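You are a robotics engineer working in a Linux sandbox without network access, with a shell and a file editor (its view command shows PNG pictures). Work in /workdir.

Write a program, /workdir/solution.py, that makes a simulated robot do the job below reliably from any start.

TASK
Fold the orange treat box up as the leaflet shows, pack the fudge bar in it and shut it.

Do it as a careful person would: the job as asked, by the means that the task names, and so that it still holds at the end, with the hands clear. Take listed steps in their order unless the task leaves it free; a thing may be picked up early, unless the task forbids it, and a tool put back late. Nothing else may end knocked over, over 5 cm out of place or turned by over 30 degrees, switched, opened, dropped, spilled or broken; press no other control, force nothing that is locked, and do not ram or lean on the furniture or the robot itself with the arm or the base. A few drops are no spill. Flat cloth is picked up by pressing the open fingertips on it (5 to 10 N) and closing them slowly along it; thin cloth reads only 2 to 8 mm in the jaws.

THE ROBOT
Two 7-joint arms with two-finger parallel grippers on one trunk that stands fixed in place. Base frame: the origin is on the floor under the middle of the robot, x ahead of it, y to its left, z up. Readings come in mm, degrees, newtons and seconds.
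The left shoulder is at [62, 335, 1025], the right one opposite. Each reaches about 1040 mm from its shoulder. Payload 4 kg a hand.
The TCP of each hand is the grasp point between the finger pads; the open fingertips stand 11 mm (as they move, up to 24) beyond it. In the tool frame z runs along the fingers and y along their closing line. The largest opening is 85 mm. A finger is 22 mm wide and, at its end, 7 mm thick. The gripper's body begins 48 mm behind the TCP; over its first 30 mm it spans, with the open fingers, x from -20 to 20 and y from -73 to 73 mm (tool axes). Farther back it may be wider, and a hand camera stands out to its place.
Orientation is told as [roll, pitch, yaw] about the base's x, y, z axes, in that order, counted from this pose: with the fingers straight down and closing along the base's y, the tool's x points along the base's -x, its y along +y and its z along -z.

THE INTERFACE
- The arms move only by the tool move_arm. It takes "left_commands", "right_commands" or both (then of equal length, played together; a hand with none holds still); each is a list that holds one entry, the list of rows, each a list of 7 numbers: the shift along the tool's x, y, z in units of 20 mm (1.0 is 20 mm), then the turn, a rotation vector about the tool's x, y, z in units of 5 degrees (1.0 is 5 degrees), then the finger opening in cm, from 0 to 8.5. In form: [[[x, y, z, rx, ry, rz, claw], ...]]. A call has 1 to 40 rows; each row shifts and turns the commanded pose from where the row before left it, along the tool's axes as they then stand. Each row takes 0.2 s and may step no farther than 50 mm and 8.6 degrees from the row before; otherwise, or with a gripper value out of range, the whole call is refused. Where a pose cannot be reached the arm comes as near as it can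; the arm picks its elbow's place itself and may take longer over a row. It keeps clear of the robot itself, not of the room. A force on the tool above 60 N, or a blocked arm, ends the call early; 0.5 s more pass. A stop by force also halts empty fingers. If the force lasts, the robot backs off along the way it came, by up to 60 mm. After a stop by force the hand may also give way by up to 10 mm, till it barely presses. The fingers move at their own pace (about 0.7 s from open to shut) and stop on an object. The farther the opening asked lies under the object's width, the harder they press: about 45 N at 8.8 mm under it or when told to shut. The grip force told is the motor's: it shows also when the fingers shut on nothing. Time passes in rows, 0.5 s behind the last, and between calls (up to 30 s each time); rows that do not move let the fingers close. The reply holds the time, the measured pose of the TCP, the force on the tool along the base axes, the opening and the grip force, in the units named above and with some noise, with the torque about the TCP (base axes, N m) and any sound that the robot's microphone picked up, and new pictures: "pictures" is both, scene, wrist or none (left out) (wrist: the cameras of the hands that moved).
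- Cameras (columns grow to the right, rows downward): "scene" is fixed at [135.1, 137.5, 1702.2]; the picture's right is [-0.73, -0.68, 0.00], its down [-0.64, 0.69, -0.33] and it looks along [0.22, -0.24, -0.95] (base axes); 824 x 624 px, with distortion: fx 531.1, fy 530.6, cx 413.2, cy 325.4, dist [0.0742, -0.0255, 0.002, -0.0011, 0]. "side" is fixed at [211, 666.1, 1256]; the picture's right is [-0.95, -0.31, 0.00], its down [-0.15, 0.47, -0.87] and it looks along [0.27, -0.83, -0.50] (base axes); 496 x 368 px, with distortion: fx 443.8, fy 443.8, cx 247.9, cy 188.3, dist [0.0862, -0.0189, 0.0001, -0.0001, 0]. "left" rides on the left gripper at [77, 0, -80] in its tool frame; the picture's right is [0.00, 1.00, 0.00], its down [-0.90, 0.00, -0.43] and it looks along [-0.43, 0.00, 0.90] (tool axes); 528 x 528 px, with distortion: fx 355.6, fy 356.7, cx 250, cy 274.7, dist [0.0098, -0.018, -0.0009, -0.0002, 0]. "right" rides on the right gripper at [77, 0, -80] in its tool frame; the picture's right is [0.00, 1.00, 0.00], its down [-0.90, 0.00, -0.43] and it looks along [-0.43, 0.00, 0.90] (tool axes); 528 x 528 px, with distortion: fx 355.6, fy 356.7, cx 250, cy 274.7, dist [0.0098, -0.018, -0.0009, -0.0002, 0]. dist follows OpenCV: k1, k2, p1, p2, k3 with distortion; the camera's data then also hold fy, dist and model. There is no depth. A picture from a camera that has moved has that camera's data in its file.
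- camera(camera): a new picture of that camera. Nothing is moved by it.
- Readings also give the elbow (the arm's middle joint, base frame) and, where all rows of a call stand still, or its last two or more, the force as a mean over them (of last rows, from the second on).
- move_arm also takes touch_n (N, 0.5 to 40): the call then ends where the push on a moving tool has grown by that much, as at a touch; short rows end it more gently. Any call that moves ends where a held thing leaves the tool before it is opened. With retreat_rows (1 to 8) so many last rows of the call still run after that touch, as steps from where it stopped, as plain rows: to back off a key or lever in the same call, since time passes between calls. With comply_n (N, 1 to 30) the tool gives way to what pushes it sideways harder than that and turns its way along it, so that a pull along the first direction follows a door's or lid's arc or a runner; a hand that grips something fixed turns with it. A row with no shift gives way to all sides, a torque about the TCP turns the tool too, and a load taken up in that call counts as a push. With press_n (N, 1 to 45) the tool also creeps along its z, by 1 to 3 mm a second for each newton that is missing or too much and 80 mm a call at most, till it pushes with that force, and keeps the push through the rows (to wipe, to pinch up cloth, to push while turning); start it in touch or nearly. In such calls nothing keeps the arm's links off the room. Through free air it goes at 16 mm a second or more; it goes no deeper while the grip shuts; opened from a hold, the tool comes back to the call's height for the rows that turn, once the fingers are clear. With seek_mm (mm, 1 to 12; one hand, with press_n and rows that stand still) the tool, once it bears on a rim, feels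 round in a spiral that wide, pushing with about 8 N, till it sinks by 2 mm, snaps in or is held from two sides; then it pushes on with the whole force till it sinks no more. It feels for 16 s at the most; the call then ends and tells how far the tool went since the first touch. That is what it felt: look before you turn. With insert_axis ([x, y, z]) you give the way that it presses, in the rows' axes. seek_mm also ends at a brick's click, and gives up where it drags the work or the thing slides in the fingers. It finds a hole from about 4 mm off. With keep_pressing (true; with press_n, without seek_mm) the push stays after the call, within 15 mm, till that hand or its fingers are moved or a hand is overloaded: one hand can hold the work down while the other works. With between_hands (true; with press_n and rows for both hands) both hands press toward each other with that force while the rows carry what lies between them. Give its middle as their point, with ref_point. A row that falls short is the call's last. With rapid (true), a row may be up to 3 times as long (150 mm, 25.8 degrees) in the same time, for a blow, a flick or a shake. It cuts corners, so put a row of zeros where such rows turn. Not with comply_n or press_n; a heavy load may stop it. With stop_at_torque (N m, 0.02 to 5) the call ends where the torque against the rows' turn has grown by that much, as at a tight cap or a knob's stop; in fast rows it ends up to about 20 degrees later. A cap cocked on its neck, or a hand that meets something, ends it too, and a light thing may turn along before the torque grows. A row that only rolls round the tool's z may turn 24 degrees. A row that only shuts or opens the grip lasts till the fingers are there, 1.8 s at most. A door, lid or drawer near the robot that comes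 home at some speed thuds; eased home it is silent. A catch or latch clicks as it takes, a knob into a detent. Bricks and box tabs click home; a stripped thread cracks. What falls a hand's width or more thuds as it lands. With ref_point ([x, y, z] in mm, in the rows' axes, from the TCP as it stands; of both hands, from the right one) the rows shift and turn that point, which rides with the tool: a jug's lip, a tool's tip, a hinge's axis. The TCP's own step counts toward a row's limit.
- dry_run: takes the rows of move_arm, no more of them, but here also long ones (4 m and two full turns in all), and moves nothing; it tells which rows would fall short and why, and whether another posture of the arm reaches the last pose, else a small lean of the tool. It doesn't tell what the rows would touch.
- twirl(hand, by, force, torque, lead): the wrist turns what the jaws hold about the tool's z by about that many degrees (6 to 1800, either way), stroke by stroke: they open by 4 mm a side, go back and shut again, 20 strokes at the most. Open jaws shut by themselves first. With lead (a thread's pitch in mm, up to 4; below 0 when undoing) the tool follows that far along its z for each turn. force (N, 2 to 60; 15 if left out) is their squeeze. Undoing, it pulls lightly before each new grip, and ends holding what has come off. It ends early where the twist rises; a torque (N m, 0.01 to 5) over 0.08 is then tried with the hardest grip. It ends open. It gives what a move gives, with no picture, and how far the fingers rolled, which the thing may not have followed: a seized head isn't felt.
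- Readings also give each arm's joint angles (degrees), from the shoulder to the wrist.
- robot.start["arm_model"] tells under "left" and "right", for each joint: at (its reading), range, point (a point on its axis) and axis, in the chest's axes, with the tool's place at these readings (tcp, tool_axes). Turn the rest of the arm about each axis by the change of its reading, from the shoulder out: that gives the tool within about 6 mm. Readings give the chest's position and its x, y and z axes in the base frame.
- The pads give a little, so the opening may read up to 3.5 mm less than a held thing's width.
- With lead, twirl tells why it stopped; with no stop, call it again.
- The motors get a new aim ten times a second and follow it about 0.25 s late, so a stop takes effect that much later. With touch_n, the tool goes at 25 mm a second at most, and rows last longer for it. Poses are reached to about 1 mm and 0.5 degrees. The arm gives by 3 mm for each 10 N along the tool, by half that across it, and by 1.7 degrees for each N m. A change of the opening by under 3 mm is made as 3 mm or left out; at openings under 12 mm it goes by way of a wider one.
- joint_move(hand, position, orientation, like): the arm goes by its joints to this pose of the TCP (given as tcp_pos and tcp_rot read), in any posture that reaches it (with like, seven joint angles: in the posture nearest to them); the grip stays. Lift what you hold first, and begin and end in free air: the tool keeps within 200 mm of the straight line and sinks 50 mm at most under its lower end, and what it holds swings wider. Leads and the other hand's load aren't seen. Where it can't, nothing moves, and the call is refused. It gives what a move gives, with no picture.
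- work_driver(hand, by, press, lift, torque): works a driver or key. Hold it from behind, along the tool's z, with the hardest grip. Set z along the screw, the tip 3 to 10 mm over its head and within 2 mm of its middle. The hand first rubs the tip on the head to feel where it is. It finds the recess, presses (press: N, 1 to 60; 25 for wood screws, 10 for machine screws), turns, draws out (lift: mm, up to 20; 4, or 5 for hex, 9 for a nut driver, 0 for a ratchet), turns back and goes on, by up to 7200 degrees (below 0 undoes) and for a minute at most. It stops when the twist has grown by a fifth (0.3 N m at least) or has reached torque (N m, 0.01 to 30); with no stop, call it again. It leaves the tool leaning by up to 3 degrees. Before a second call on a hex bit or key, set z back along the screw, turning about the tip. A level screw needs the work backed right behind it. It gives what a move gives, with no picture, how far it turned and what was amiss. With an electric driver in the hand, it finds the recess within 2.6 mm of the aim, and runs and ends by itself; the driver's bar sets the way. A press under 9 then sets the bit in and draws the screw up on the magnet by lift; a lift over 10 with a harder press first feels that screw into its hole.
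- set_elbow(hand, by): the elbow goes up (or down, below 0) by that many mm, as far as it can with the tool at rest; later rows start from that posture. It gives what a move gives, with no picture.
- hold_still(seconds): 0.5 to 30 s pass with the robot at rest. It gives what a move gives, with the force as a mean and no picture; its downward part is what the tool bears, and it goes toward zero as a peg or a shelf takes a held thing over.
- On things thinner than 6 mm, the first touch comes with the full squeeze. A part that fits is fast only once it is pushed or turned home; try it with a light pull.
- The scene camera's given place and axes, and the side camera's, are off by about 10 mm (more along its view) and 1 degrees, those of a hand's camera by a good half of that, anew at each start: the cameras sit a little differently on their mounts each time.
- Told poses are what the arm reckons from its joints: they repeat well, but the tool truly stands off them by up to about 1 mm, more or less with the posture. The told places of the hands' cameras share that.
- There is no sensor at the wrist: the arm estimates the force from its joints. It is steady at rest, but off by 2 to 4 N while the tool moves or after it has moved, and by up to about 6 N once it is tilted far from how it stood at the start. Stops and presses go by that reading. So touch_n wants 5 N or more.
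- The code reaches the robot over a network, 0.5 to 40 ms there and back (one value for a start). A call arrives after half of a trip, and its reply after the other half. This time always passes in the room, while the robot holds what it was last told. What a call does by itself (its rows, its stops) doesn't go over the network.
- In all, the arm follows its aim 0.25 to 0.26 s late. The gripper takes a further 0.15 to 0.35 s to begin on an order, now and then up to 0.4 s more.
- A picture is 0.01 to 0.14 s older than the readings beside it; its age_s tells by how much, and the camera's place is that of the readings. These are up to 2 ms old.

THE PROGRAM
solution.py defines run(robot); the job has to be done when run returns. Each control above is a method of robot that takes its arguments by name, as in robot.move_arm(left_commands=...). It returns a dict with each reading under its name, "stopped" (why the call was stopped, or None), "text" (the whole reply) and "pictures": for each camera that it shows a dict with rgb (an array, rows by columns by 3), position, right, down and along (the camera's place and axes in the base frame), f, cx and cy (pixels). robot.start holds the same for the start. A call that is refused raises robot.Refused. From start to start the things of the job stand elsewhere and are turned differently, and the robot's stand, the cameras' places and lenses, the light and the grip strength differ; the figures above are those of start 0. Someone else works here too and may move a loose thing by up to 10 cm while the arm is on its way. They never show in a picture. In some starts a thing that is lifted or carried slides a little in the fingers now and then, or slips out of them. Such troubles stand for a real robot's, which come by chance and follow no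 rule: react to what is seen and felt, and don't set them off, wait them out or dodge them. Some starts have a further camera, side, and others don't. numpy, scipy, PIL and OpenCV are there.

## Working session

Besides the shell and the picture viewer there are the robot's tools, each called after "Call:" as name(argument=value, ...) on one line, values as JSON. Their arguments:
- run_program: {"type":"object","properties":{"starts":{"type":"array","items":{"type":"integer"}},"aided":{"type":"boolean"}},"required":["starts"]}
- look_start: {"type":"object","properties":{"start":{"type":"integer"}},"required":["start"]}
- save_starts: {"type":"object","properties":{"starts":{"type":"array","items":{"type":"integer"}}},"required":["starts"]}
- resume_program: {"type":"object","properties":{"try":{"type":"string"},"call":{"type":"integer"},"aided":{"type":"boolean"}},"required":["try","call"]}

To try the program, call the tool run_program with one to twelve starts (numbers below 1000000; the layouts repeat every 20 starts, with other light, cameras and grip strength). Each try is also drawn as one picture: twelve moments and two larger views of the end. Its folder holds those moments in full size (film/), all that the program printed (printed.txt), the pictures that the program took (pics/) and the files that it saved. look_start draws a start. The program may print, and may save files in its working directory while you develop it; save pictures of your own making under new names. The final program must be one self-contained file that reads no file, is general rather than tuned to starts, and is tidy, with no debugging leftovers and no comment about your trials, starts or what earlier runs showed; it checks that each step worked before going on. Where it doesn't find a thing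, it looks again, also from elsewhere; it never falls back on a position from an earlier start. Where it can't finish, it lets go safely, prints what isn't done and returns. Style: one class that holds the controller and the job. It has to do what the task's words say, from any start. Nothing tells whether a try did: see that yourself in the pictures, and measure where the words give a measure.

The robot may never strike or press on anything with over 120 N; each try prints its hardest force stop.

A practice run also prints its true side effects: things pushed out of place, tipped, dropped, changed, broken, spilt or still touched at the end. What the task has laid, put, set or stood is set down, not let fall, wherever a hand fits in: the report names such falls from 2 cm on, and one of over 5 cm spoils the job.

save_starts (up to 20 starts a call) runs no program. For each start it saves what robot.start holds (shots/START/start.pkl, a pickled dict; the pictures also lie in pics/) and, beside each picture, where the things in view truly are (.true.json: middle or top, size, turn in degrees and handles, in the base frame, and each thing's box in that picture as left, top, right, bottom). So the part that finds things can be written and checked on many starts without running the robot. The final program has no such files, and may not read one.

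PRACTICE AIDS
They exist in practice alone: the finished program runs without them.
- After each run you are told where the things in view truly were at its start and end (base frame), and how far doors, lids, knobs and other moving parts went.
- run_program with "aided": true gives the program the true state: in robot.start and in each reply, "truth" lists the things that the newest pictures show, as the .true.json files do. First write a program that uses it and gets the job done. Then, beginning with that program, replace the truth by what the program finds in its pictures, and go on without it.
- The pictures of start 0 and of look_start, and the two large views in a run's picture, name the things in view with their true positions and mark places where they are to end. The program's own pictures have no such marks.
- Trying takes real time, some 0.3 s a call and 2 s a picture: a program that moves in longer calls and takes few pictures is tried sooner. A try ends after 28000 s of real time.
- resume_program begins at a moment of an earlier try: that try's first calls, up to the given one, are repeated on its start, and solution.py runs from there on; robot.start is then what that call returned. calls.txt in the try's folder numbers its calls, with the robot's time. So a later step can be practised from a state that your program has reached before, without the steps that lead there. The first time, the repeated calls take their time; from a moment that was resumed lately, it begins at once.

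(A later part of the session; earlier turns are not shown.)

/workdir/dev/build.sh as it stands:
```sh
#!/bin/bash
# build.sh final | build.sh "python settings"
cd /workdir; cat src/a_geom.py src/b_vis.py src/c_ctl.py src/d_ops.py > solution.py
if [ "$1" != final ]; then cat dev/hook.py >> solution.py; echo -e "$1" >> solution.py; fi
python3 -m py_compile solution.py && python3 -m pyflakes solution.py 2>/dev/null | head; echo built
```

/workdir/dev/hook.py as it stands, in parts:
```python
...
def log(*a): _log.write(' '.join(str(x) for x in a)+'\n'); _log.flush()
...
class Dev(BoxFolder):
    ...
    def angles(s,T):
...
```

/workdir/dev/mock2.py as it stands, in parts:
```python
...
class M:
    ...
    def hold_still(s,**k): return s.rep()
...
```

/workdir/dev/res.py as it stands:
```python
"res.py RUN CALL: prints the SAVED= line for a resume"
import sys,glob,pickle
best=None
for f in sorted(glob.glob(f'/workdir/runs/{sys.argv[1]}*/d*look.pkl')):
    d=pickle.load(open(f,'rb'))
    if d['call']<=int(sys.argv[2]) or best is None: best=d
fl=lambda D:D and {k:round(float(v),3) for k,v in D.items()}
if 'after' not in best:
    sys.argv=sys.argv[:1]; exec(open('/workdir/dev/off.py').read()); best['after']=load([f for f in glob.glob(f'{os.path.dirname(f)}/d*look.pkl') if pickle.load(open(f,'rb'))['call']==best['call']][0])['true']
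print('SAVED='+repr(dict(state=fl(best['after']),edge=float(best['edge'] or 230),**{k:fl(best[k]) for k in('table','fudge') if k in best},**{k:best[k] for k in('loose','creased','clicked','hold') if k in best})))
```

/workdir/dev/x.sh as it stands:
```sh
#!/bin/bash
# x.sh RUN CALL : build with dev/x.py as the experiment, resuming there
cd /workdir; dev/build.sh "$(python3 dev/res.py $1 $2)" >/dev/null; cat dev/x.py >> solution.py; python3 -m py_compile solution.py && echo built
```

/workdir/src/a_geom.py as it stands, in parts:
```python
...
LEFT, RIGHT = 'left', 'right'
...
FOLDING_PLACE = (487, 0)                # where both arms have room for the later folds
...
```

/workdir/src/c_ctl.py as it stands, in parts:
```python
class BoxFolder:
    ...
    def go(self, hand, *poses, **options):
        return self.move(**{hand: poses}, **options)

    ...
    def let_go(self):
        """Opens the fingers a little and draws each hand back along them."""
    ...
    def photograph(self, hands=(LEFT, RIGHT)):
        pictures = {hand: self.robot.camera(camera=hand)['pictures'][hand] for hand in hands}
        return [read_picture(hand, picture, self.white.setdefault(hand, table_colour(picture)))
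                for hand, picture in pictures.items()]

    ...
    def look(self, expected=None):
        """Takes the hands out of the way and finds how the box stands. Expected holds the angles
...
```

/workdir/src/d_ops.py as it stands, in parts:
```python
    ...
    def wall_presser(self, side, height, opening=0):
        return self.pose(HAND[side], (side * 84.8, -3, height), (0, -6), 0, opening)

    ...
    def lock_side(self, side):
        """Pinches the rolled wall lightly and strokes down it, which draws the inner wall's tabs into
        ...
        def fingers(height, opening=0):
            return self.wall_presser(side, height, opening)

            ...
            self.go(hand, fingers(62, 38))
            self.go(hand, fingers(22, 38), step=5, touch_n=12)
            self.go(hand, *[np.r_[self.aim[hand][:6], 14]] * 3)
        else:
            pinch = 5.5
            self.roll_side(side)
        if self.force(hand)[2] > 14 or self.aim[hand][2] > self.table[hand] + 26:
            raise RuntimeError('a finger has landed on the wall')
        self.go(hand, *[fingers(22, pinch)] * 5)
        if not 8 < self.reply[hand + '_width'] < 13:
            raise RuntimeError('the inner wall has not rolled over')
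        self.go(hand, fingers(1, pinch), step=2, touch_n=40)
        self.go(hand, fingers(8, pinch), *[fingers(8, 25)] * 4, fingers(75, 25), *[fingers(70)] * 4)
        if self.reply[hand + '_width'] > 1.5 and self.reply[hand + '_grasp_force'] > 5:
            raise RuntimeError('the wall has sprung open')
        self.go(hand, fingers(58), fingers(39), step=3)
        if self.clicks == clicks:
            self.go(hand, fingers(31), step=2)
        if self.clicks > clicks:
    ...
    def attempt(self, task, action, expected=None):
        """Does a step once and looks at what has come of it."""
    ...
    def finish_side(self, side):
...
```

Call:
resume_program(try="084_start42", call=274, aided=true)

```text
start 42: the program ran to its end; ended at 739 s after 21 calls; force stops 0; side effects: none; picture: runs/085_start42/film.png
truly, at the start (base frame, mm): orange treat box middle [418.0, -176.0, 741.0], turned -68.0 degrees; fudge bar middle [420.0, 129.0, 751.0], turned -156.0 degrees; orange treat box inside top [422.0, -175.0, 743.0], turned -68.0 degrees; orange treat box right inner wall middle [482.0, -332.0, 741.0], turned to 0.0 degrees (shut 90.0, open 0.0); orange treat box right wall top middle [471.0, -307.0, 741.0], turned to 0.0 degrees (shut 90.0, open 0.0); orange treat box right back ear middle [529.0, -247.0, 741.0], turned to 0.0 degrees (shut 90.0, open 0.0); orange treat box right outer wall middle [461.0, -281.0, 741.0], turned to -0.0 degrees (shut 90.0, open 0.0); orange treat box right lid wing middle [596.0, -206.0, 741.0], turned to 0.0 degrees (shut 90.0, open 0.0); orange treat box right front ear middle [389.0, -305.0, 741.0], turned to -0.0 degrees (shut 90.0, open 0.0); orange treat box back wall middle [489.0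, -147.0, 741.0], turned to -0.0 degrees (shut 90.0, open 0.0); orange treat box left inner wall middle [354.0, -21.0, 741.0], turned to 0.0 degrees (shut 90.0, open 0.0); orange treat box left wall top middle [365.0, -46.0, 741.0], turned to 0.0 degrees (shut 90.0, open 0.0); orange treat box lid middle [559.0, -119.0, 741.0], turned to -0.0 degrees (shut 90.0, open 0.0); orange treat box left outer wall middle [375.0, -72.0, 741.0], turned to -0.0 degrees (shut 90.0, open 0.0); orange treat box left back ear middle [447.0, -48.0, 741.0], turned to 0.0 degrees (shut 90.0, open 0.0); orange treat box front wall middle [347.0, -205.0, 741.0], turned to 0.0 degrees (shut 90.0, open 0.0)
truly, at the end (base frame, mm): orange treat box middle [491.0, 1.0, 741.0], turned -90.0 degrees; fudge bar middle [357.0, 189.0, 751.0], turned -180.0 degrees; orange treat box inside top [495.0, 1.0, 743.0], turned -90.0 degrees; orange treat box tuck flap middle [547.0, 1.0, 913.0], turned to 1.2 degrees (shut 90.0, open 0.0); orange treat box left lid wing middle [545.0, 96.0, 843.0], turned to -0.2 degrees (shut 90.0, open 0.0); orange treat box right lid wing middle [546.0, -93.0, 843.0], turned to 0.2 degrees (shut 90.0, open 0.0); orange treat box lid middle [545.0, 1.0, 841.0], turned to -1.0 degrees (shut 90.0, open 0.0); orange treat box left wall top middle [490.0, 86.0, 791.0], turned to 85.9 degrees (shut 90.0, open 0.0); orange treat box right wall top middle [491.0, -84.0, 791.0], turned to 88.8 degrees (shut 90.0, open 0.0); orange treat box left outer wall middle [490.0, 89.0, 766.0], turned to 89.4 degrees (shut 90.0, open 0.0); orange treat box left inner wall middle [490.0, 82.0, 767.0], turned to 93.2 degrees (shut 90.0, open 0.0); orange treat box right outer wall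 middle [491.0, -88.0, 766.0], turned to 89.4 degrees (shut 90.0, open 0.0); orange treat box left front ear middle [460.0, 86.0, 765.0], turned to 89.4 degrees (shut 90.0, open 0.0); orange treat box right inner wall middle [491.0, -81.0, 767.0], turned to 90.3 degrees (shut 90.0, open 0.0); orange treat box right front ear middle [461.0, -85.0, 765.0], turned to 89.4 degrees (shut 90.0, open 0.0); orange treat box left back ear middle [520.0, 86.0, 765.0], turned to 89.4 degrees (shut 90.0, open 0.0)
truly, parts that move: orange treat box right inner wall turns from 90 (shut) to 0 (open) degrees: 0 at the start, 0 to 107.4 on the way, 90.3 at the end; orange treat box right wall top turns from 90 (shut) to 0 (open) degrees: 0 at the start, -2.4 to 90.6 on the way, 88.8 at the end; orange treat box right back ear turns from 90 (shut) to 0 (open) degrees: 0 at the start, -1 to 158.7 on the way, 89.4 at the end; orange treat box right outer wall turns from 90 (shut) to 0 (open) degrees: -0 at the start, -0 to 90.6 on the way, 89.4 at the end; orange treat box right lid wing turns from 90 (shut) to 0 (open) degrees: 0 at the start, 0 to 0.2 on the way, 0.2 at the end; orange treat box right front ear turns from 90 (shut) to 0 (open) degrees: -0 at the start, -5.1 to 172 on the way, 89.4 at the end; orange treat box back wall turns from 90 (shut) to 0 (open) degrees: -0 at the start, -0 to 135.4 on the way, 87.8 at the end; orange treat box left inner wall turns from 90 (shut) to 0 (open) degrees: 0 at the start, 0 to 106.8 on the way, 93.2 at the end
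The box is folded, packed and shut.
```

```bash
cd /workdir && cat runs/085_start42/log.txt | cut -c1-260
```

```text
. 1 roll_side:19 L R  | lfe=87.5 lbe=82.3 lT=45.3 lI=20.0 rfe=89 rbe=89 rO=89 rT=89 rI=90 
. 2 roll_side:19 L R  | F=89.2 B=87.8 lT=45.3 lI=20.0 
. 5 roll_side:20 R  | F=89.2 B=87.8 lT=45.3 lI=20.0 
. 6 roll_side:21 R e[-1 0 7] F[-1 0 12]  | F=89.2 B=87.8 lT=45.3 lI=20.0 
. 7 roll_side:35 L r e[-1 0 7] F[0 -1 12]  | F=89.2 lfe=87.5 lbe=82.3 lO=30.6 lT=45.3 lI=20.0 
. 8 roll_side:36 L r e[-1 0 7] F[0 -1 12]  | lfe=89.3 lbe=89.3 lO=88.3 lT=45.9 lI=32.0 
. 9 roll_side:37 L r e[-1 0 7] F[0 -1 12]  | F=89.2 lfe=89.6 lbe=89.6 lO=90.1 lT=73.4 lI=57.0 
. 11 roll_side:38 L R e[-2 0 7] F[0 -2 15]  | F=89.2 lfe=89.5 lbe=89.5 lO=89.7 lT=72.6 lI=106.2 
. 11 roll_side:38 L r e[-2 0 7] F[0 -2 15]  | F=89.2 lfe=89.5 lbe=89.5 lO=89.7 lT=72.6 lI=106.2 
. 12 lock_side:19 L w10/21 r e[-2 0 7] F[-1 -2 15]  | F=89.2 lfe=89.5 lbe=89.5 lO=89.8 lT=73.4 lI=106.8 
. 13 lock_side:22 L e[1 2 9] F[-1 -1 18] w9/16 r e[-2 0 7] F[-1 0 15]  | F=89.4 lfe=89.5 lbe=89.5 lO=90.0 lT=81.8 lI=98.8  heard: click, click
. 14 lock_side:23 L r e[-2 0 7] F[-1 0 15]  | lfe=89.4 lbe=89.4 lO=89.5 lT=80.8 lI=98.3 
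. 15 lock_side:26 L e[1 1 13] F[-4 -4 27] r e[-2 0 7] F[-1 1 15]  | lfe=90.1 lbe=90.1 lO=90.6 lT=86.9 lI=93.5 
. 16 lock_side:31 L R  | lfe=89.4 lbe=89.4 lO=89.4 lT=85.9 lI=93.2 
. 17 withdraw:8 L R  | lfe=89.4 lO=89.4 lT=85.9 lI=93.2 
LOOK 21 t738 [locking the left wall] TRUE 491 1 -90 t0 F=89 B=88 lfe=89 lbe=89 lO=89 lT=86 lI=93 rfe=89 rbe=89 rO=89 rT=89 rI=90 ERR [-0.8 -0.4  0.3] lT-39 lI-71 q0.95
PRINT The box is folded, packed and shut.
END locking the left wall 21 calls
```

```bash
cd /workdir && cat > dev/x.py <<'EOF'
LIVE=True
FINE=('left outer','left top','left inner','left front ear','left back ear','front','back')
PICS={'lock_side':1,'let_go':0,'roll_side':1,'work':0,'withdraw':0}
def work(s):
    s.place=FOLDING_PLACE
    log(s.reply['left_width'],s.reply['left_grasp_force'])
    s.photograph(); log(s.angles(s.fresh))
    for k in range(3):
        r=s.robot.hold_still(seconds=0.5); log(r['left_width'],r['left_grasp_force'])
    s.photograph(); log(s.angles(s.fresh))
    s.let_go()
    s.look({})
Dev.work=work
EOF
dev/x.sh 084_start42 285
```

```text
built
```

Call:
resume_program(try="084_start42", call=285, aided=true)

```text
start 42: the program ran to its end; ended at 736 s after 14 calls; force stops 0; side effects: none; picture: runs/086_start42/film.png
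truly, at the start (base frame, mm): orange treat box middle [418.0, -176.0, 741.0], turned -68.0 degrees; fudge bar middle [420.0, 129.0, 751.0], turned -156.0 degrees; orange treat box inside top [422.0, -175.0, 743.0], turned -68.0 degrees; orange treat box right inner wall middle [482.0, -332.0, 741.0], turned to 0.0 degrees (shut 90.0, open 0.0); orange treat box right wall top middle [471.0, -307.0, 741.0], turned to 0.0 degrees (shut 90.0, open 0.0); orange treat box right back ear middle [529.0, -247.0, 741.0], turned to 0.0 degrees (shut 90.0, open 0.0); orange treat box right outer wall middle [461.0, -281.0, 741.0], turned to -0.0 degrees (shut 90.0, open 0.0); orange treat box right lid wing middle [596.0, -206.0, 741.0], turned to 0.0 degrees (shut 90.0, open 0.0); orange treat box right front ear middle [389.0, -305.0, 741.0], turned to -0.0 degrees (shut 90.0, open 0.0); orange treat box back wall middle [489.0, -147.0, 741.0], turned to -0.0 degrees (shut 90.0, open 0.0); orange treat box left inner wall middle [354.0, -21.0, 741.0], turned to 0.0 degrees (shut 90.0, open 0.0); orange treat box left wall top middle [365.0, -46.0, 741.0], turned to 0.0 degrees (shut 90.0, open 0.0); orange treat box lid middle [559.0, -119.0, 741.0], turned to -0.0 degrees (shut 90.0, open 0.0); orange treat box left outer wall middle [375.0, -72.0, 741.0], turned to -0.0 degrees (shut 90.0, open 0.0); orange treat box left back ear middle [447.0, -48.0, 741.0], turned to 0.0 degrees (shut 90.0, open 0.0); orange treat box front wall middle [347.0, -205.0, 741.0], turned to 0.0 degrees (shut 90.0, open 0.0)
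truly, at the end (base frame, mm): orange treat box middle [491.0, 1.0, 741.0], turned -90.0 degrees; fudge bar middle [357.0, 189.0, 751.0], turned -180.0 degrees; orange treat box inside top [495.0, 1.0, 743.0], turned -90.0 degrees; orange treat box tuck flap middle [552.0, 1.0, 913.0], turned to 1.2 degrees (shut 90.0, open 0.0); orange treat box left lid wing middle [548.0, 96.0, 843.0], turned to -0.2 degrees (shut 90.0, open 0.0); orange treat box right lid wing middle [549.0, -93.0, 843.0], turned to 0.2 degrees (shut 90.0, open 0.0); orange treat box left wall top middle [491.0, 86.0, 792.0], turned to 72.4 degrees (shut 90.0, open 0.0); orange treat box lid middle [549.0, 1.0, 841.0], turned to -0.9 degrees (shut 90.0, open 0.0); orange treat box right wall top middle [491.0, -84.0, 791.0], turned to 88.9 degrees (shut 90.0, open 0.0); orange treat box left inner wall middle [491.0, 82.0, 769.0], turned to 106.4 degrees (shut 90.0, open 0.0); orange treat box left outer wall middle [490.0, 89.0, 766.0], turned to 89.7 degrees (shut 90.0, open 0.0); orange treat box right outer wall middle [491.0, -88.0, 766.0], turned to 89.4 degrees (shut 90.0, open 0.0); orange treat box left front ear middle [460.0, 86.0, 765.0], turned to 89.5 degrees (shut 90.0, open 0.0); orange treat box right inner wall middle [491.0, -80.0, 767.0], turned to 90.3 degrees (shut 90.0, open 0.0); orange treat box right front ear middle [461.0, -84.0, 765.0], turned to 89.4 degrees (shut 90.0, open 0.0); orange treat box left back ear middle [521.0, 86.0, 766.0], turned to 89.5 degrees (shut 90.0, open 0.0)
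truly, parts that move: orange treat box right inner wall turns from 90 (shut) to 0 (open) degrees: 0 at the start, 0 to 90.3 on the way, 90.3 at the end; orange treat box right wall top turns from 90 (shut) to 0 (open) degrees: 0 at the start, 0 to 88.9 on the way, 88.9 at the end; orange treat box right back ear turns from 90 (shut) to 0 (open) degrees: 0 at the start, 0 to 90.1 on the way, 89.4 at the end; orange treat box right outer wall turns from 90 (shut) to 0 (open) degrees: -0 at the start, -0 to 90.5 on the way, 89.4 at the end; orange treat box right lid wing turns from 90 (shut) to 0 (open) degrees: 0 at the start, 0 to 0.2 on the way, 0.2 at the end; orange treat box right front ear turns from 90 (shut) to 0 (open) degrees: -0 at the start, -0 to 90.1 on the way, 89.4 at the end; orange treat box back wall turns from 90 (shut) to 0 (open) degrees: -0 at the start, -0 to 87.8 on the way, 87.4 at the end; orange treat box left inner wall turns from 90 (shut) to 0 (open) degrees: 0 at the start, 0 to 108.2 on the way, 106.4 at the end
The box is folded, packed and shut.
```

```bash
cd /workdir && cat runs/086_start42/log.txt | cut -c1-260; ls runs/086_start42/pics | grep png | tr '\n' ' '
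```

```text
13.2 21.5
F=89.2 B=87.8 lfe=89.4 lbe=89.4 lO=89.4 lT=72.8 lI=99.6 rfe=90 rbe=90 rO=90 rT=89 rI=90 
13.2 21.1
12.8 20.2
12.4 19.6
F=89.2 lfe=89.5 lbe=89.5 lO=89.7 lT=71.3 lI=102.6 
. 8 let_go:9 R e[1 -1 -7]  | F=89.2 B=87.4 lfe=89.5 lbe=89.5 lO=89.9 lT=71.9 lI=108.2 
. 9 let_go:9 L  | lfe=89.5 lbe=89.5 lO=89.7 lT=72.4 lI=106.4 
. 10 withdraw:8 L e[2 1 -1] R e[-1 -1 -7]  | lfe=89.5 lO=89.7 lT=72.4 lI=106.4 
LOOK 14 t736 [finding the box and the fudge bar] TRUE 491 1 -90 t0 F=89 B=87 lfe=90 lbe=90 lO=90 lT=72 lI=106 rfe=89 rbe=89 rO=89 rT=89 rI=90 ERR [-0.5 -0.2  0.2] lT-27 lI-84 q0.97
PRINT The box is folded, packed and shut.
END finding the box and the fudge bar 14 calls
333_left.png 334_right.png 338_left.png 339_right.png 340_right.png 340_scene.png 341_left.png 341_scene.png 342_left.png 342_right.png 342_scene.png 345_left.png 346_right.png 
```

```bash
cd /workdir && python3 - <<'EOF'
p='src/d_ops.py'; s=open(p).read()
old="""        self.go(hand, *[fingers(22, pinch)] * 5)
        if not 8 < self.reply[hand + '_width'] < 13:
"""
new="""        for _ in range(5):          # the tabs may be slow to scrape over the floor
            self.go(hand, *[fingers(22, pinch)] * 5)
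            if self.reply[hand + '_width'] < 11:
                break
        if not 8 < self.reply[hand + '_width'] < 13:
"""
assert old in s; open(p,'w').write(s.replace(old,new))
EOF
cat > dev/x.py <<'EOF'
LIVE=True
FINE=('left outer','left top','left inner')
PICS={'lock_side':1}
def work(s):
    s.place=FOLDING_PLACE
    s.creased=set(); s.clicked={1}
    s.finish_side(1)
    s.aim[LEFT]=s.wall_presser(-1,22,5.5); s.aim[RIGHT]=s.wall_presser(1,45)
    s.roll_side=lambda side: None
    s.attempt('locking the left wall', lambda: s.lock_side(-1), dict.fromkeys(['left outer','left top','left inner'],90))
Dev.work=work
EOF
dev/x.sh 084_start42 285; grep -hE "lock_side:19" runs/07[6-9]*/log.txt runs/08[0-4]*/log.txt | grep -oE " w[0-9]+/[0-9]+" | sort | uniq -c | tr '\n' ' '
```

```text
built
      2  w10/12       2  w10/13       1  w10/14       1  w10/17       2  w10/18       2  w10/19       1  w10/20       1  w10/21       2  w10/22       1  w10/30       1  w13/22       1  w9/11       1  w9/13       2  w9/14       1  w9/15       1  w9/16       2  w9/18       2  w9/19       1  w9/20       2  w9/22       1  w9/23       3  w9/24       1  w9/25       2  w9/27       2  w9/28       1  w9/31 
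```

Call:
resume_program(try="084_start42", call=285, aided=true)

```text
start 42: the program ran to its end; ended at 744 s after 12 calls; force stops 0; side effects: none; picture: runs/087_start42/film.png
truly, at the start (base frame, mm): orange treat box middle [418.0, -176.0, 741.0], turned -68.0 degrees; fudge bar middle [420.0, 129.0, 751.0], turned -156.0 degrees; orange treat box inside top [422.0, -175.0, 743.0], turned -68.0 degrees; orange treat box right inner wall middle [482.0, -332.0, 741.0], turned to 0.0 degrees (shut 90.0, open 0.0); orange treat box right wall top middle [471.0, -307.0, 741.0], turned to 0.0 degrees (shut 90.0, open 0.0); orange treat box right back ear middle [529.0, -247.0, 741.0], turned to 0.0 degrees (shut 90.0, open 0.0); orange treat box right outer wall middle [461.0, -281.0, 741.0], turned to -0.0 degrees (shut 90.0, open 0.0); orange treat box right lid wing middle [596.0, -206.0, 741.0], turned to 0.0 degrees (shut 90.0, open 0.0); orange treat box right front ear middle [389.0, -305.0, 741.0], turned to -0.0 degrees (shut 90.0, open 0.0); orange treat box back wall middle [489.0, -147.0, 741.0], turned to -0.0 degrees (shut 90.0, open 0.0); orange treat box left inner wall middle [354.0, -21.0, 741.0], turned to 0.0 degrees (shut 90.0, open 0.0); orange treat box left wall top middle [365.0, -46.0, 741.0], turned to 0.0 degrees (shut 90.0, open 0.0); orange treat box lid middle [559.0, -119.0, 741.0], turned to -0.0 degrees (shut 90.0, open 0.0); orange treat box left outer wall middle [375.0, -72.0, 741.0], turned to -0.0 degrees (shut 90.0, open 0.0); orange treat box left back ear middle [447.0, -48.0, 741.0], turned to 0.0 degrees (shut 90.0, open 0.0); orange treat box front wall middle [347.0, -205.0, 741.0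], turned to 0.0 degrees (shut 90.0, open 0.0)
truly, at the end (base frame, mm): orange treat box middle [491.0, 1.0, 741.0], turned -90.0 degrees; fudge bar middle [357.0, 189.0, 751.0], turned -180.0 degrees; orange treat box inside top [495.0, 1.0, 743.0], turned -90.0 degrees; orange treat box tuck flap middle [546.0, 1.0, 913.0], turned to 1.2 degrees (shut 90.0, open 0.0); orange treat box left lid wing middle [545.0, 96.0, 843.0], turned to -0.2 degrees (shut 90.0, open 0.0); orange treat box right lid wing middle [545.0, -93.0, 843.0], turned to 0.2 degrees (shut 90.0, open 0.0); orange treat box lid middle [545.0, 2.0, 841.0], turned to -0.8 degrees (shut 90.0, open 0.0); orange treat box left wall top middle [490.0, 87.0, 791.0], turned to 88.9 degrees (shut 90.0, open 0.0); orange treat box right wall top middle [491.0, -84.0, 791.0], turned to 88.8 degrees (shut 90.0, open 0.0); orange treat box left outer wall middle [490.0, 90.0, 766.0], turned to 89.4 degrees (shut 90.0, open 0.0); orange treat box left inner wall middle [490.0, 83.0, 767.0], turned to 90.2 degrees (shut 90.0, open 0.0); orange treat box right outer wall middle [491.0, -87.0, 766.0], turned to 89.4 degrees (shut 90.0, open 0.0); orange treat box left front ear middle [460.0, 86.0, 765.0], turned to 89.4 degrees (shut 90.0, open 0.0); orange treat box right inner wall middle [491.0, -80.0, 767.0], turned to 90.3 degrees (shut 90.0, open 0.0); orange treat box right front ear middle [461.0, -84.0, 765.0], turned to 89.4 degrees (shut 90.0, open 0.0); orange treat box left back ear middle [521.0, 87.0, 765.0], turned to 89.4 degrees (shut 90.0, open 0.0)
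truly, parts that move: orange treat box right inner wall turns from 90 (shut) to 0 (open) degrees: 0 at the start, 0 to 90.3 on the way, 90.3 at the end; orange treat box right wall top turns from 90 (shut) to 0 (open) degrees: 0 at the start, 0 to 89.4 on the way, 88.8 at the end; orange treat box right back ear turns from 90 (shut) to 0 (open) degrees: 0 at the start, 0 to 89.4 on the way, 89.4 at the end; orange treat box right outer wall turns from 90 (shut) to 0 (open) degrees: -0 at the start, -0 to 90.5 on the way, 89.4 at the end; orange treat box right lid wing turns from 90 (shut) to 0 (open) degrees: 0 at the start, 0 to 0.2 on the way, 0.2 at the end; orange treat box right front ear turns from 90 (shut) to 0 (open) degrees: -0 at the start, -0 to 90.1 on the way, 89.4 at the end; orange treat box back wall turns from 90 (shut) to 0 (open) degrees: -0 at the start, -0 to 89.2 on the way, 89.2 at the end; orange treat box left inner wall turns from 90 (shut) to 0 (open) degrees: 0 at the start, 0 to 108.9 on the way, 90.2 at the end
The box is folded, packed and shut.
```

```bash
cd /workdir && cat runs/087_start42/log.txt | cut -c1-260
```

```text
. 1 lock_side:20 L e[1 0 2] F[1 1 5] w13/20 r e[-1 0 7] F[1 -2 13]  | F=89 B=88 lfe=90 lO=89.5 lT=72.1 lI=100.8 rfe=90 rO=90 rT=89 rI=90 
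. 2 lock_side:20 L F[0 1 5] w12/20 r e[-1 0 7] F[1 -2 13]  | lO=89.6 lT=71.4 lI=102.4 
. 3 lock_side:20 L F[-1 0 5] w9/23 r e[-1 0 7] F[0 -1 14]  | lO=90.2 lT=71.2 lI=108.9 
. 4 lock_side:25 L e[0 1 12] F[-5 -2 25] w10/16 r e[-1 1 7] F[0 -1 13]  | lO=90.1 lT=80.9 lI=99.6  heard: click, click
. 5 lock_side:26 L r e[-1 1 7] F[0 -1 14]  | lO=89.5 lT=80.0 lI=99.0 
. 6 lock_side:29 L e[2 -1 13] F[-4 -2 27] r e[-1 1 7] F[0 0 14]  | lO=90.5 lT=90.3 lI=90.1 
. 7 lock_side:34 L R  | lO=89.4 lT=88.9 lI=90.2 
. 8 withdraw:8 L R  | lO=89.4 lT=88.9 lI=90.2 
LOOK 12 t744 [locking the left wall] TRUE 491 1 -90 t0 F=89 B=89 lfe=89 lbe=89 lO=89 lT=89 lI=90 rfe=89 rbe=89 rO=89 rT=89 rI=90 ERR [-0.6 -0.2 -0.2] lT-49 q0.95
PRINT The box is folded, packed and shut.
END locking the left wall 12 calls
```

```bash
cd /workdir && dev/build.sh final && cp -r src dev/src_087 && cat src/a_geom.py src/b_vis.py; grep -nE "truth|open\(|pickle|log\(|start [0-9]|run [0-9]" solution.py; awk 'length>120' solution.py | wc -l
```

```text
built
"""Folds the flat treat box up, packs the fudge bar in it and shuts it.

Lengths are in mm, angles in degrees. The box frame lies on the table under the middle of the
box's floor: x runs to the right, y toward the lid. Side 1 is the right one, side -1 the left.

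A hand pose is [x, y, z of the fingertips, lean toward x, lean toward y, yaw, opening].
A state is a dict of the box's place, its hinge angles and the hand cameras' mounting errors.
"""
import collections
import itertools
import re

import cv2
import numpy as np
from scipy.spatial.transform import Rotation

LEFT, RIGHT = 'left', 'right'
HAND = {-1: LEFT, 1: RIGHT}
SHOULDER = {LEFT: (62, 335), RIGHT: (62, -335)}
POSTURE = [0, 20, -25, 88, 10, 74]      # elbow up, wrist unbent; the last joint is added to it
WRIST_REACH = (290, 700)                # least and most, from the shoulder
FINGERTIP = 4                           # thickness
FINGERS_DOWN = np.diag([-1.0, 1.0, -1.0])
MOUNT = {hand: [(hand, k) for k in range(6)] for hand in HAND.values()}
MOUNT_SPREAD = {key: spread for keys in MOUNT.values() for key, spread in zip(keys, (4, 4, 8, 0.4, 0.4, 0.4))}

CARD = 2.8                              # thickness
FUDGE = (100, 48, 22)
PLACE = ('x', 'y', 'yaw')
SQUARE = -90                            # the box's yaw with its lid away from the robot
WORK_DEPTH = 400                        # of the strip along the table's edge that the work keeps to
RAISING_Y = -70                         # where the front and back walls are raised
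FOLDING_PLACE = (487, 0)                # where both arms have room for the later folds
TRIES = 6                               # at each step
CELL = 4                                # of the table map
MAP_X, MAP_Y = np.arange(100, 900, CELL), np.arange(-560, 480, CELL)


def vec(*values):
    return np.array(values, float)


def sin(angle):
    return np.sin(np.radians(angle))


def cos(angle):
    return np.cos(np.radians(angle))


def bearing(x, y):
    return np.degrees(np.arctan2(y, x))


def wrap(angle, turn=360):
    return (angle + turn / 2) % turn - turn / 2


def arc(start, end, step):
    """Angles from just past start to end, at most step apart."""
    return np.linspace(start, end, int(np.ceil(abs(end - start) / step)) + 1)[1:]


def rotation(x, y, z):
    """The matrix of a rotation vector."""
    return cv2.Rodrigues(np.radians(vec(x, y, z)))[0]


# ---------------------------------------------------------------------------------- the hands

def tip_length(opening):
    """How far the fingertips stand beyond the TCP."""
    return np.sqrt(57.5 ** 2 - (opening / 2 - 5.5) ** 2) - 33


def tool_axes(pose):
    return rotation(-pose[4], pose[3], 0) @ rotation(0, 0, pose[5]) @ FINGERS_DOWN


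def tcp(pose):
    return pose[:3] - tool_axes(pose)[:, 2] * tip_length(pose[6])


def raised(pose, by):
    return np.r_[pose[:2], pose[2] + by, pose[3:]]


def easy_yaw(hand, place):
    """The yaw at which the last joint is in the middle of its range."""
    return bearing(*(place[:2] - vec(*SHOULDER[hand]))) + (180 if hand == LEFT else -180)


def row(start, end):
    """The move_arm row that leads from one pose to the next."""
    axes = tool_axes(start).T
    turn = Rotation.from_matrix(axes @ tool_axes(end)).as_rotvec(degrees=True)
    return np.r_[axes @ (tcp(end) - tcp(start)) / 20, turn / 5, end[6] / 10].tolist()


# ------------------------------------------------------------------------------------ the box

def cut_panels():
    """The flat blank: each panel's parent, hinge point, outward direction and outline."""
    def mirrored(half):
        return half + [(-x, y) for x, y in reversed(half) if x]

    def upright(half):
        return half + [(x, -y) for x, y in reversed(half)]

    panels = {
        'floor': (None, (0, 0), (0, 0), mirrored([(88.2, -52.5), (88.2, 52.5)])),
        'front': ('floor', (0, -52.5), (0, -1),
                  mirrored([(85, -52.5), (85, -101.5), (11, -101.5), (8, -94), (0, -90.5)])),
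        'back': ('floor', (0, 52.5), (0, 1), mirrored([(85, 52.5), (85, 101.6)])),
        'lid': ('back', (0, 101.6), (0, 1), mirrored([(77, 101.6), (77, 203.2)])),
        'tuck': ('lid', (0, 203.2), (0, 1),
                 mirrored([(72.5, 203.2), (72.5, 226), (69.8, 236), (62.5, 243.3), (52.5, 246)])),
    }
    ear = [(85, 55.5), (130, 55.5), (133, 58.5), (133, 83.5), (109.5, 98.2), (85, 99.3)]
    for side, name in HAND.items():
        for part, parent, hinge, outline in (
                ('front ear', 'front', 85, [(x, -y) for x, y in ear]),
                ('back ear', 'back', 85, ear),
                ('outer', 'floor', 88.2, upright([(88.2, 54), (137.3, 54)])),
                ('top', name + ' outer', 137.3, upright([(137.3, 50.5), (144.2, 50)])),
                ('inner', name + ' top', 144.2, upright([
                    (144.2, 50), (191.6, 46.5), (191.6, 38), (194.3, 35.5), (194.3, 19.5), (191.6, 17)])),
                ('wing', 'lid', 77, [
                    (77, 103), (88, 108), (99, 116.5), (110, 131.5), (116.6, 148), (116.6, 184), (77, 196.5)])):
            panels[f'{name} {part}'] = (
                parent, (side * hinge, 0), (side, 0), [(side * x, y) for x, y in outline])
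    return {name: (parent, vec(*hinge, 0), vec(*outward, 0), np.array(outline, float))
            for name, (parent, hinge, outward, outline) in panels.items()}


def rim_samples(spacing=4):
    """Points along the panels' outlines: the panel's number, the place and the outward normal."""
    samples = []
    for number, (*_, outline) in enumerate(PANELS.values()):
        sense = np.sign(cv2.contourArea(outline.astype(np.float32), True))
        for start, end in zip(outline, np.roll(outline, -1, 0)):
            length = np.linalg.norm(end - start)
            along, count = (end - start) / length, int(length / spacing)
            samples += [(number, *(start + along * length * (k + 0.5) / count), 0,
                         sense * along[1], -sense * along[0], 0) for k in range(count)]
    samples = np.array(samples)
    return samples[:, 0].astype(int), samples[:, 1:4], samples[:, 4:]


PANELS = cut_panels()
HINGES = list(PANELS)[1:]
SLABS = [np.array([(x, y, z) for x, y in outline for z in (-CARD / 2, CARD / 2)])
         for *_, outline in PANELS.values()]
RIM_PANEL, RIM_POINT, RIM_NORMAL = rim_samples()


def panel_frames(state):
    """The rotations and shifts that take each panel from the flat drawing to the base frame."""
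    frames = {'floor': (rotation(0, 0, state['yaw']), vec(state['x'], state['y'], state['z'] + CARD / 2))}
    for name in HINGES:
        parent, hinge, outward, _ = PANELS[name]
        turn = rotation(outward[1] * state[name], -outward[0] * state[name], 0)
        axes, shift = frames[parent]
        frames[name] = axes @ turn, shift + axes @ (hinge - turn @ hinge)
    return [np.array(part) for part in zip(*frames.values())]


def box_solids(state):
    return [slab @ axes.T + shift for slab, axes, shift in zip(SLABS, *panel_frames(state))]


def fudge_solids(state):
    corners = np.array(list(itertools.product((-0.5, 0.5), (-0.5, 0.5), (0, 1)))) * FUDGE
    return [corners @ rotation(0, 0, state['yaw']).T + (state['x'], state['y'], state['z'])]


def filled(shape, outlines):
    """A mask with the convex hulls of these sets of (column, row) points filled in."""
    mask = np.zeros(shape, np.uint8)
    for points in outlines:
        hull = cv2.convexHull(np.round(np.clip(points, -3000, 3000) * 16).astype(np.int32))
        cv2.fillConvexPoly(mask, hull, 1, shift=4)
    return mask


def footprint(solids):
    """The cells of the table map that lie under these solids."""
    return filled((len(MAP_Y), len(MAP_X)), [(s[:, :2] - (MAP_X[0], MAP_Y[0])) / CELL for s in solids])


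# ------------------------------------------------------------------------------- the pictures

def table_colour(picture):
    """The colour of the table in a picture that shows much of it."""
    rgb = picture['rgb'][::4, ::4].astype(np.float32) + 4
    return np.median(rgb[rgb[..., 2] >= np.percentile(rgb[..., 2], 65)], axis=0)


def read_picture(hand, picture, white):
    """Adds to a hand camera's picture which of its pixels are card, fudge wrapper or bare table."""
    rgb = picture['rgb'].astype(np.float32) + 4
    r, g, b = np.log(cv2.GaussianBlur(rgb, (0, 0), 0.8) / white).transpose(2, 0, 1)
    card = (r - b > 0.75) & (r - g > 0.33) & (r > -2)
    fudge = (b - g > 0.16) & (b > -1.7)
    light = (b > -1.3) & (r - b < 0.4) & ~fudge
    view = dict(picture, hand=hand, blue=rgb[..., 2] / white[2].item(),
                axes=np.array([picture[k] for k in ('right', 'down', 'along')], float))
    for name, mask in (('card', card), ('fudge', fudge), ('light', light)):
        view[name] = mask.astype(np.float32)
    return view


def project(view, state, points):
    """The pixels at which a view shows these points of the base frame."""
    mount = [state[key] for key in MOUNT[view['hand']]]
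    local = ((points - view['position']) @ view['axes'].T - mount[:3]) @ rotation(*mount[3:])
    depth = np.maximum(local[..., 2], 1)
    x, y = local[..., 0] / depth, local[..., 1] / depth
    k1, k2, p1, p2, k3 = view['dist']
    r2 = np.minimum(x * x + y * y, 1.3)
    gain = 1 + r2 * (k1 + r2 * (k2 + r2 * k3)) + 2 * np.clip(p1 * y + p2 * x, -0.01, 0.01)
    return np.stack([view['f'] * (x * gain + p2 * r2) + view['cx'],
                     view['fy'] * (y * gain + p1 * r2) + view['cy']], -1)


def sample(image, pixels):
    pixels = np.clip(pixels, -1e4, 1e4).astype(np.float32)
    return cv2.remap(image, pixels[..., 0], pixels[..., 1], cv2.INTER_LINEAR)


def silhouette(view, state, solids, shrink=1):
    pixels = (project(view, state, np.vstack(solids)) + 0.5) / shrink - 0.5
    shape = [size // shrink for size in view['blue'].shape]
    return filled(shape, np.split(pixels, np.cumsum([len(s) for s in solids[:-1]], dtype=int)))


def misfit(views, state):
    """The share of a band along the box's silhouette that shows table inside it or card outside."""
    wrong = seen = 0
    for view in views:
        mask = silhouette(view, state, box_solids(state))
        inside, outside = (abs(cv2.distanceTransform(part, cv2.DIST_L2, 3) - 12) < 6 for part in (mask, 1 - mask))
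        wrong += view['light'][inside].sum() + view['card'][outside].sum()
        seen += (view['light'] + view['card'])[inside | outside].sum()
    return wrong / max(seen, 3000)


def map_table(views, state, height=0):
    """For each cell of a level plane, the share of views that show card, fudge and bare table, and
    its brightness in blue."""
    cells = np.stack([*np.meshgrid(MAP_X, MAP_Y), np.full((len(MAP_Y), len(MAP_X)), state['z'] + height)], -1)
    pixels = [project(view, state, cells) for view in views]
    votes = {name: sum(sample(view[name], at) for view, at in zip(views, pixels))
             for name in ('card', 'fudge', 'light')}
    shares = {name: count / np.maximum(sum(votes.values()), 1) for name, count in votes.items()}
    blue = np.array([sample(view['blue'], at) for view, at in zip(views, pixels)])
    return dict(shares, blue=blue.sum(0) / np.maximum((blue > 0).sum(0), 1))


def match_outline(evidence, solids, state, yaws):
    """The place and yaw at which a shape fills most of what the map shows of it and is bare
    around; with a score from 0 to 1."""
    half, best = 70, dict(score=-np.inf)
    padded = cv2.copyMakeBorder(evidence, half, half, half, half, cv2.BORDER_CONSTANT)
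    for yaw in yaws:
        parts = solids(dict(state, x=0, y=0, yaw=yaw))
        inside = filled((2 * half + 1,) * 2, [s[:, :2] / CELL + half for s in parts])
        ring = cv2.dilate(inside, np.ones((9, 9), np.uint8)) - inside
        scores = cv2.matchTemplate(padded, np.float32(inside / inside.sum() - ring / ring.sum()), cv2.TM_CCORR)
        _, score, _, (column, line) = cv2.minMaxLoc(scores)
        if score > best['score']:
            best = dict(score=score, x=float(MAP_X[column]), y=float(MAP_Y[line]), yaw=float(yaw))
    return best.pop('score'), best


def search(views, state, solids, colour, grids, shrink=2, inertia=1):
    """Tries each grid of values in turn and keeps those whose silhouette holds most of a colour.
    A change has to gain inertia pixels for each mm or degree."""
    evidence = [cv2.resize(2 * view[colour] - view['light'] - view['card'], None, fx=1 / shrink, fy=1 / shrink,
                           interpolation=cv2.INTER_AREA) for view in views]
    expected = state

    def merit(trial, keys):
        parts = solids(trial)
        held = sum(np.vdot(silhouette(view, trial, parts, shrink), e) for view, e in zip(views, evidence))
        return held * shrink ** 2 - inertia * sum(abs(trial[key] - expected[key]) for key in keys)

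    for grid in grids:
        trials = [state] + [{**state, **dict(zip(grid, values))} for values in itertools.product(*grid.values())]
        state = max(trials, key=lambda trial: merit(trial, grid))
    return state


def match_edges(view, state, reach):
    """Pairs the points on the box's silhouette with the card's edges up to reach pixels away.
    Gives the paired points' panels, places, normals in the picture and edge pixels, and the
    number of points that should have had an edge."""
    axes, shifts = panel_frames(state)
    axes = axes[RIM_PANEL]
    points = np.einsum('nij,nj->ni', axes, RIM_POINT) + shifts[RIM_PANEL]
    outward, face = np.einsum('nij,nj->ni', axes, RIM_NORMAL), axes[:, :, 2]
    pixels = project(view, state, points)
    along, out, up = (project(view, state, points + step) - pixels
                      for step in (np.cross(face, outward), outward, face))
    normal = along[:, ::-1] * (1, -1) / np.maximum(np.linalg.norm(along, axis=1), 1e-6)[:, None]
    normal *= np.sign((normal * out).sum(1))[:, None]
    lift = np.sign((normal * up).sum(1))[:, None] * CARD / 2
    pixels += lift * up

    mask = silhouette(view, state, box_solids(state))
    free = ~sample(mask, pixels[:, None] + normal[:, None] * vec(2.5, 4, 7)[:, None]).any(1)
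    offsets = np.arange(-reach - 5, reach + 5.1, 0.5)
    line = pixels[:, None] + normal[:, None] * offsets[:, None]
    blue, card, light = (sample(view[name], line) for name in ('blue', 'card', 'light'))
    middle = np.arange(10, len(offsets) - 10)
    slope = np.gradient(cv2.GaussianBlur(blue, (5, 1), 0), axis=1)
    is_edge = (np.maximum(card[:, middle - 5], card[:, middle - 10]) * light[:, middle + 6] > 0.4) & (
        slope[:, middle] >= np.maximum(slope[:, middle - 1], slope[:, middle + 1]))
    strength = slope[:, middle] * is_edge / (1 + (offsets[middle] / reach) ** 2)
    found = np.flatnonzero(free & (strength.max(1) > 0.015))
    peak = middle[strength[found].argmax(1)]
    before, at, after = (slope[found, peak + k] for k in (-1, 0, 1))
    offset = offsets[peak] + 0.25 * (after - before) / np.maximum(2 * at - before - after, 1e-6)
    in_sight = free & ((card + light)[:, [0, -1]].min(1) > 0.5)
    return (RIM_PANEL[found], RIM_POINT[found] + lift[found] * (0, 0, 1), normal[found],
            pixels[found] + normal[found] * offset[:, None]), max(in_sight.sum(), len(found))


def fit(views, state, spread, reaches=(12, 8, 5, 3, 3)):
    """Adjusts the values named in spread, each by about that much at most, till the box's
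    silhouette lies on the card's edges. Gives the state and the share of the outline that fits."""
    keys, expected = list(spread), state
    stiffness = 1 / vec(*spread.values()) ** 2
    for reach in reaches:
        matches, counts = zip(*(match_edges(view, state, reach) for view in views))

        def misses(trial):
            axes, shifts = panel_frames(trial)
            return np.concatenate([
                ((project(view, trial, np.einsum('nij,nj->ni', axes[panel], point) + shifts[panel]) - edge)
                 * normal).sum(1) for view, (panel, point, normal, edge) in zip(views, matches)])

        miss = misses(state)
        slopes = np.array([(misses({**state, key: state[key] + 0.1}) - miss) / 0.1 for key in keys])
        drift, step = vec(*(state[key] - expected[key] for key in keys)), np.zeros(len(keys))
        for _ in range(4):
            weighted = slopes / (1 + ((miss + step @ slopes) * 3 / reach) ** 2)
            step = -np.linalg.solve(weighted @ slopes.T + np.diag(stiffness), weighted @ miss + stiffness * drift)
        state = {**state, **{key: state[key] + change for key, change in zip(keys, step)}}
    return state, (abs(misses(state)) < 1.5).sum() / max(sum(counts), 60)


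202:    r, g, b = np.log(cv2.GaussianBlur(rgb, (0, 0), 0.8) / white).transpose(2, 0, 1)
0
```

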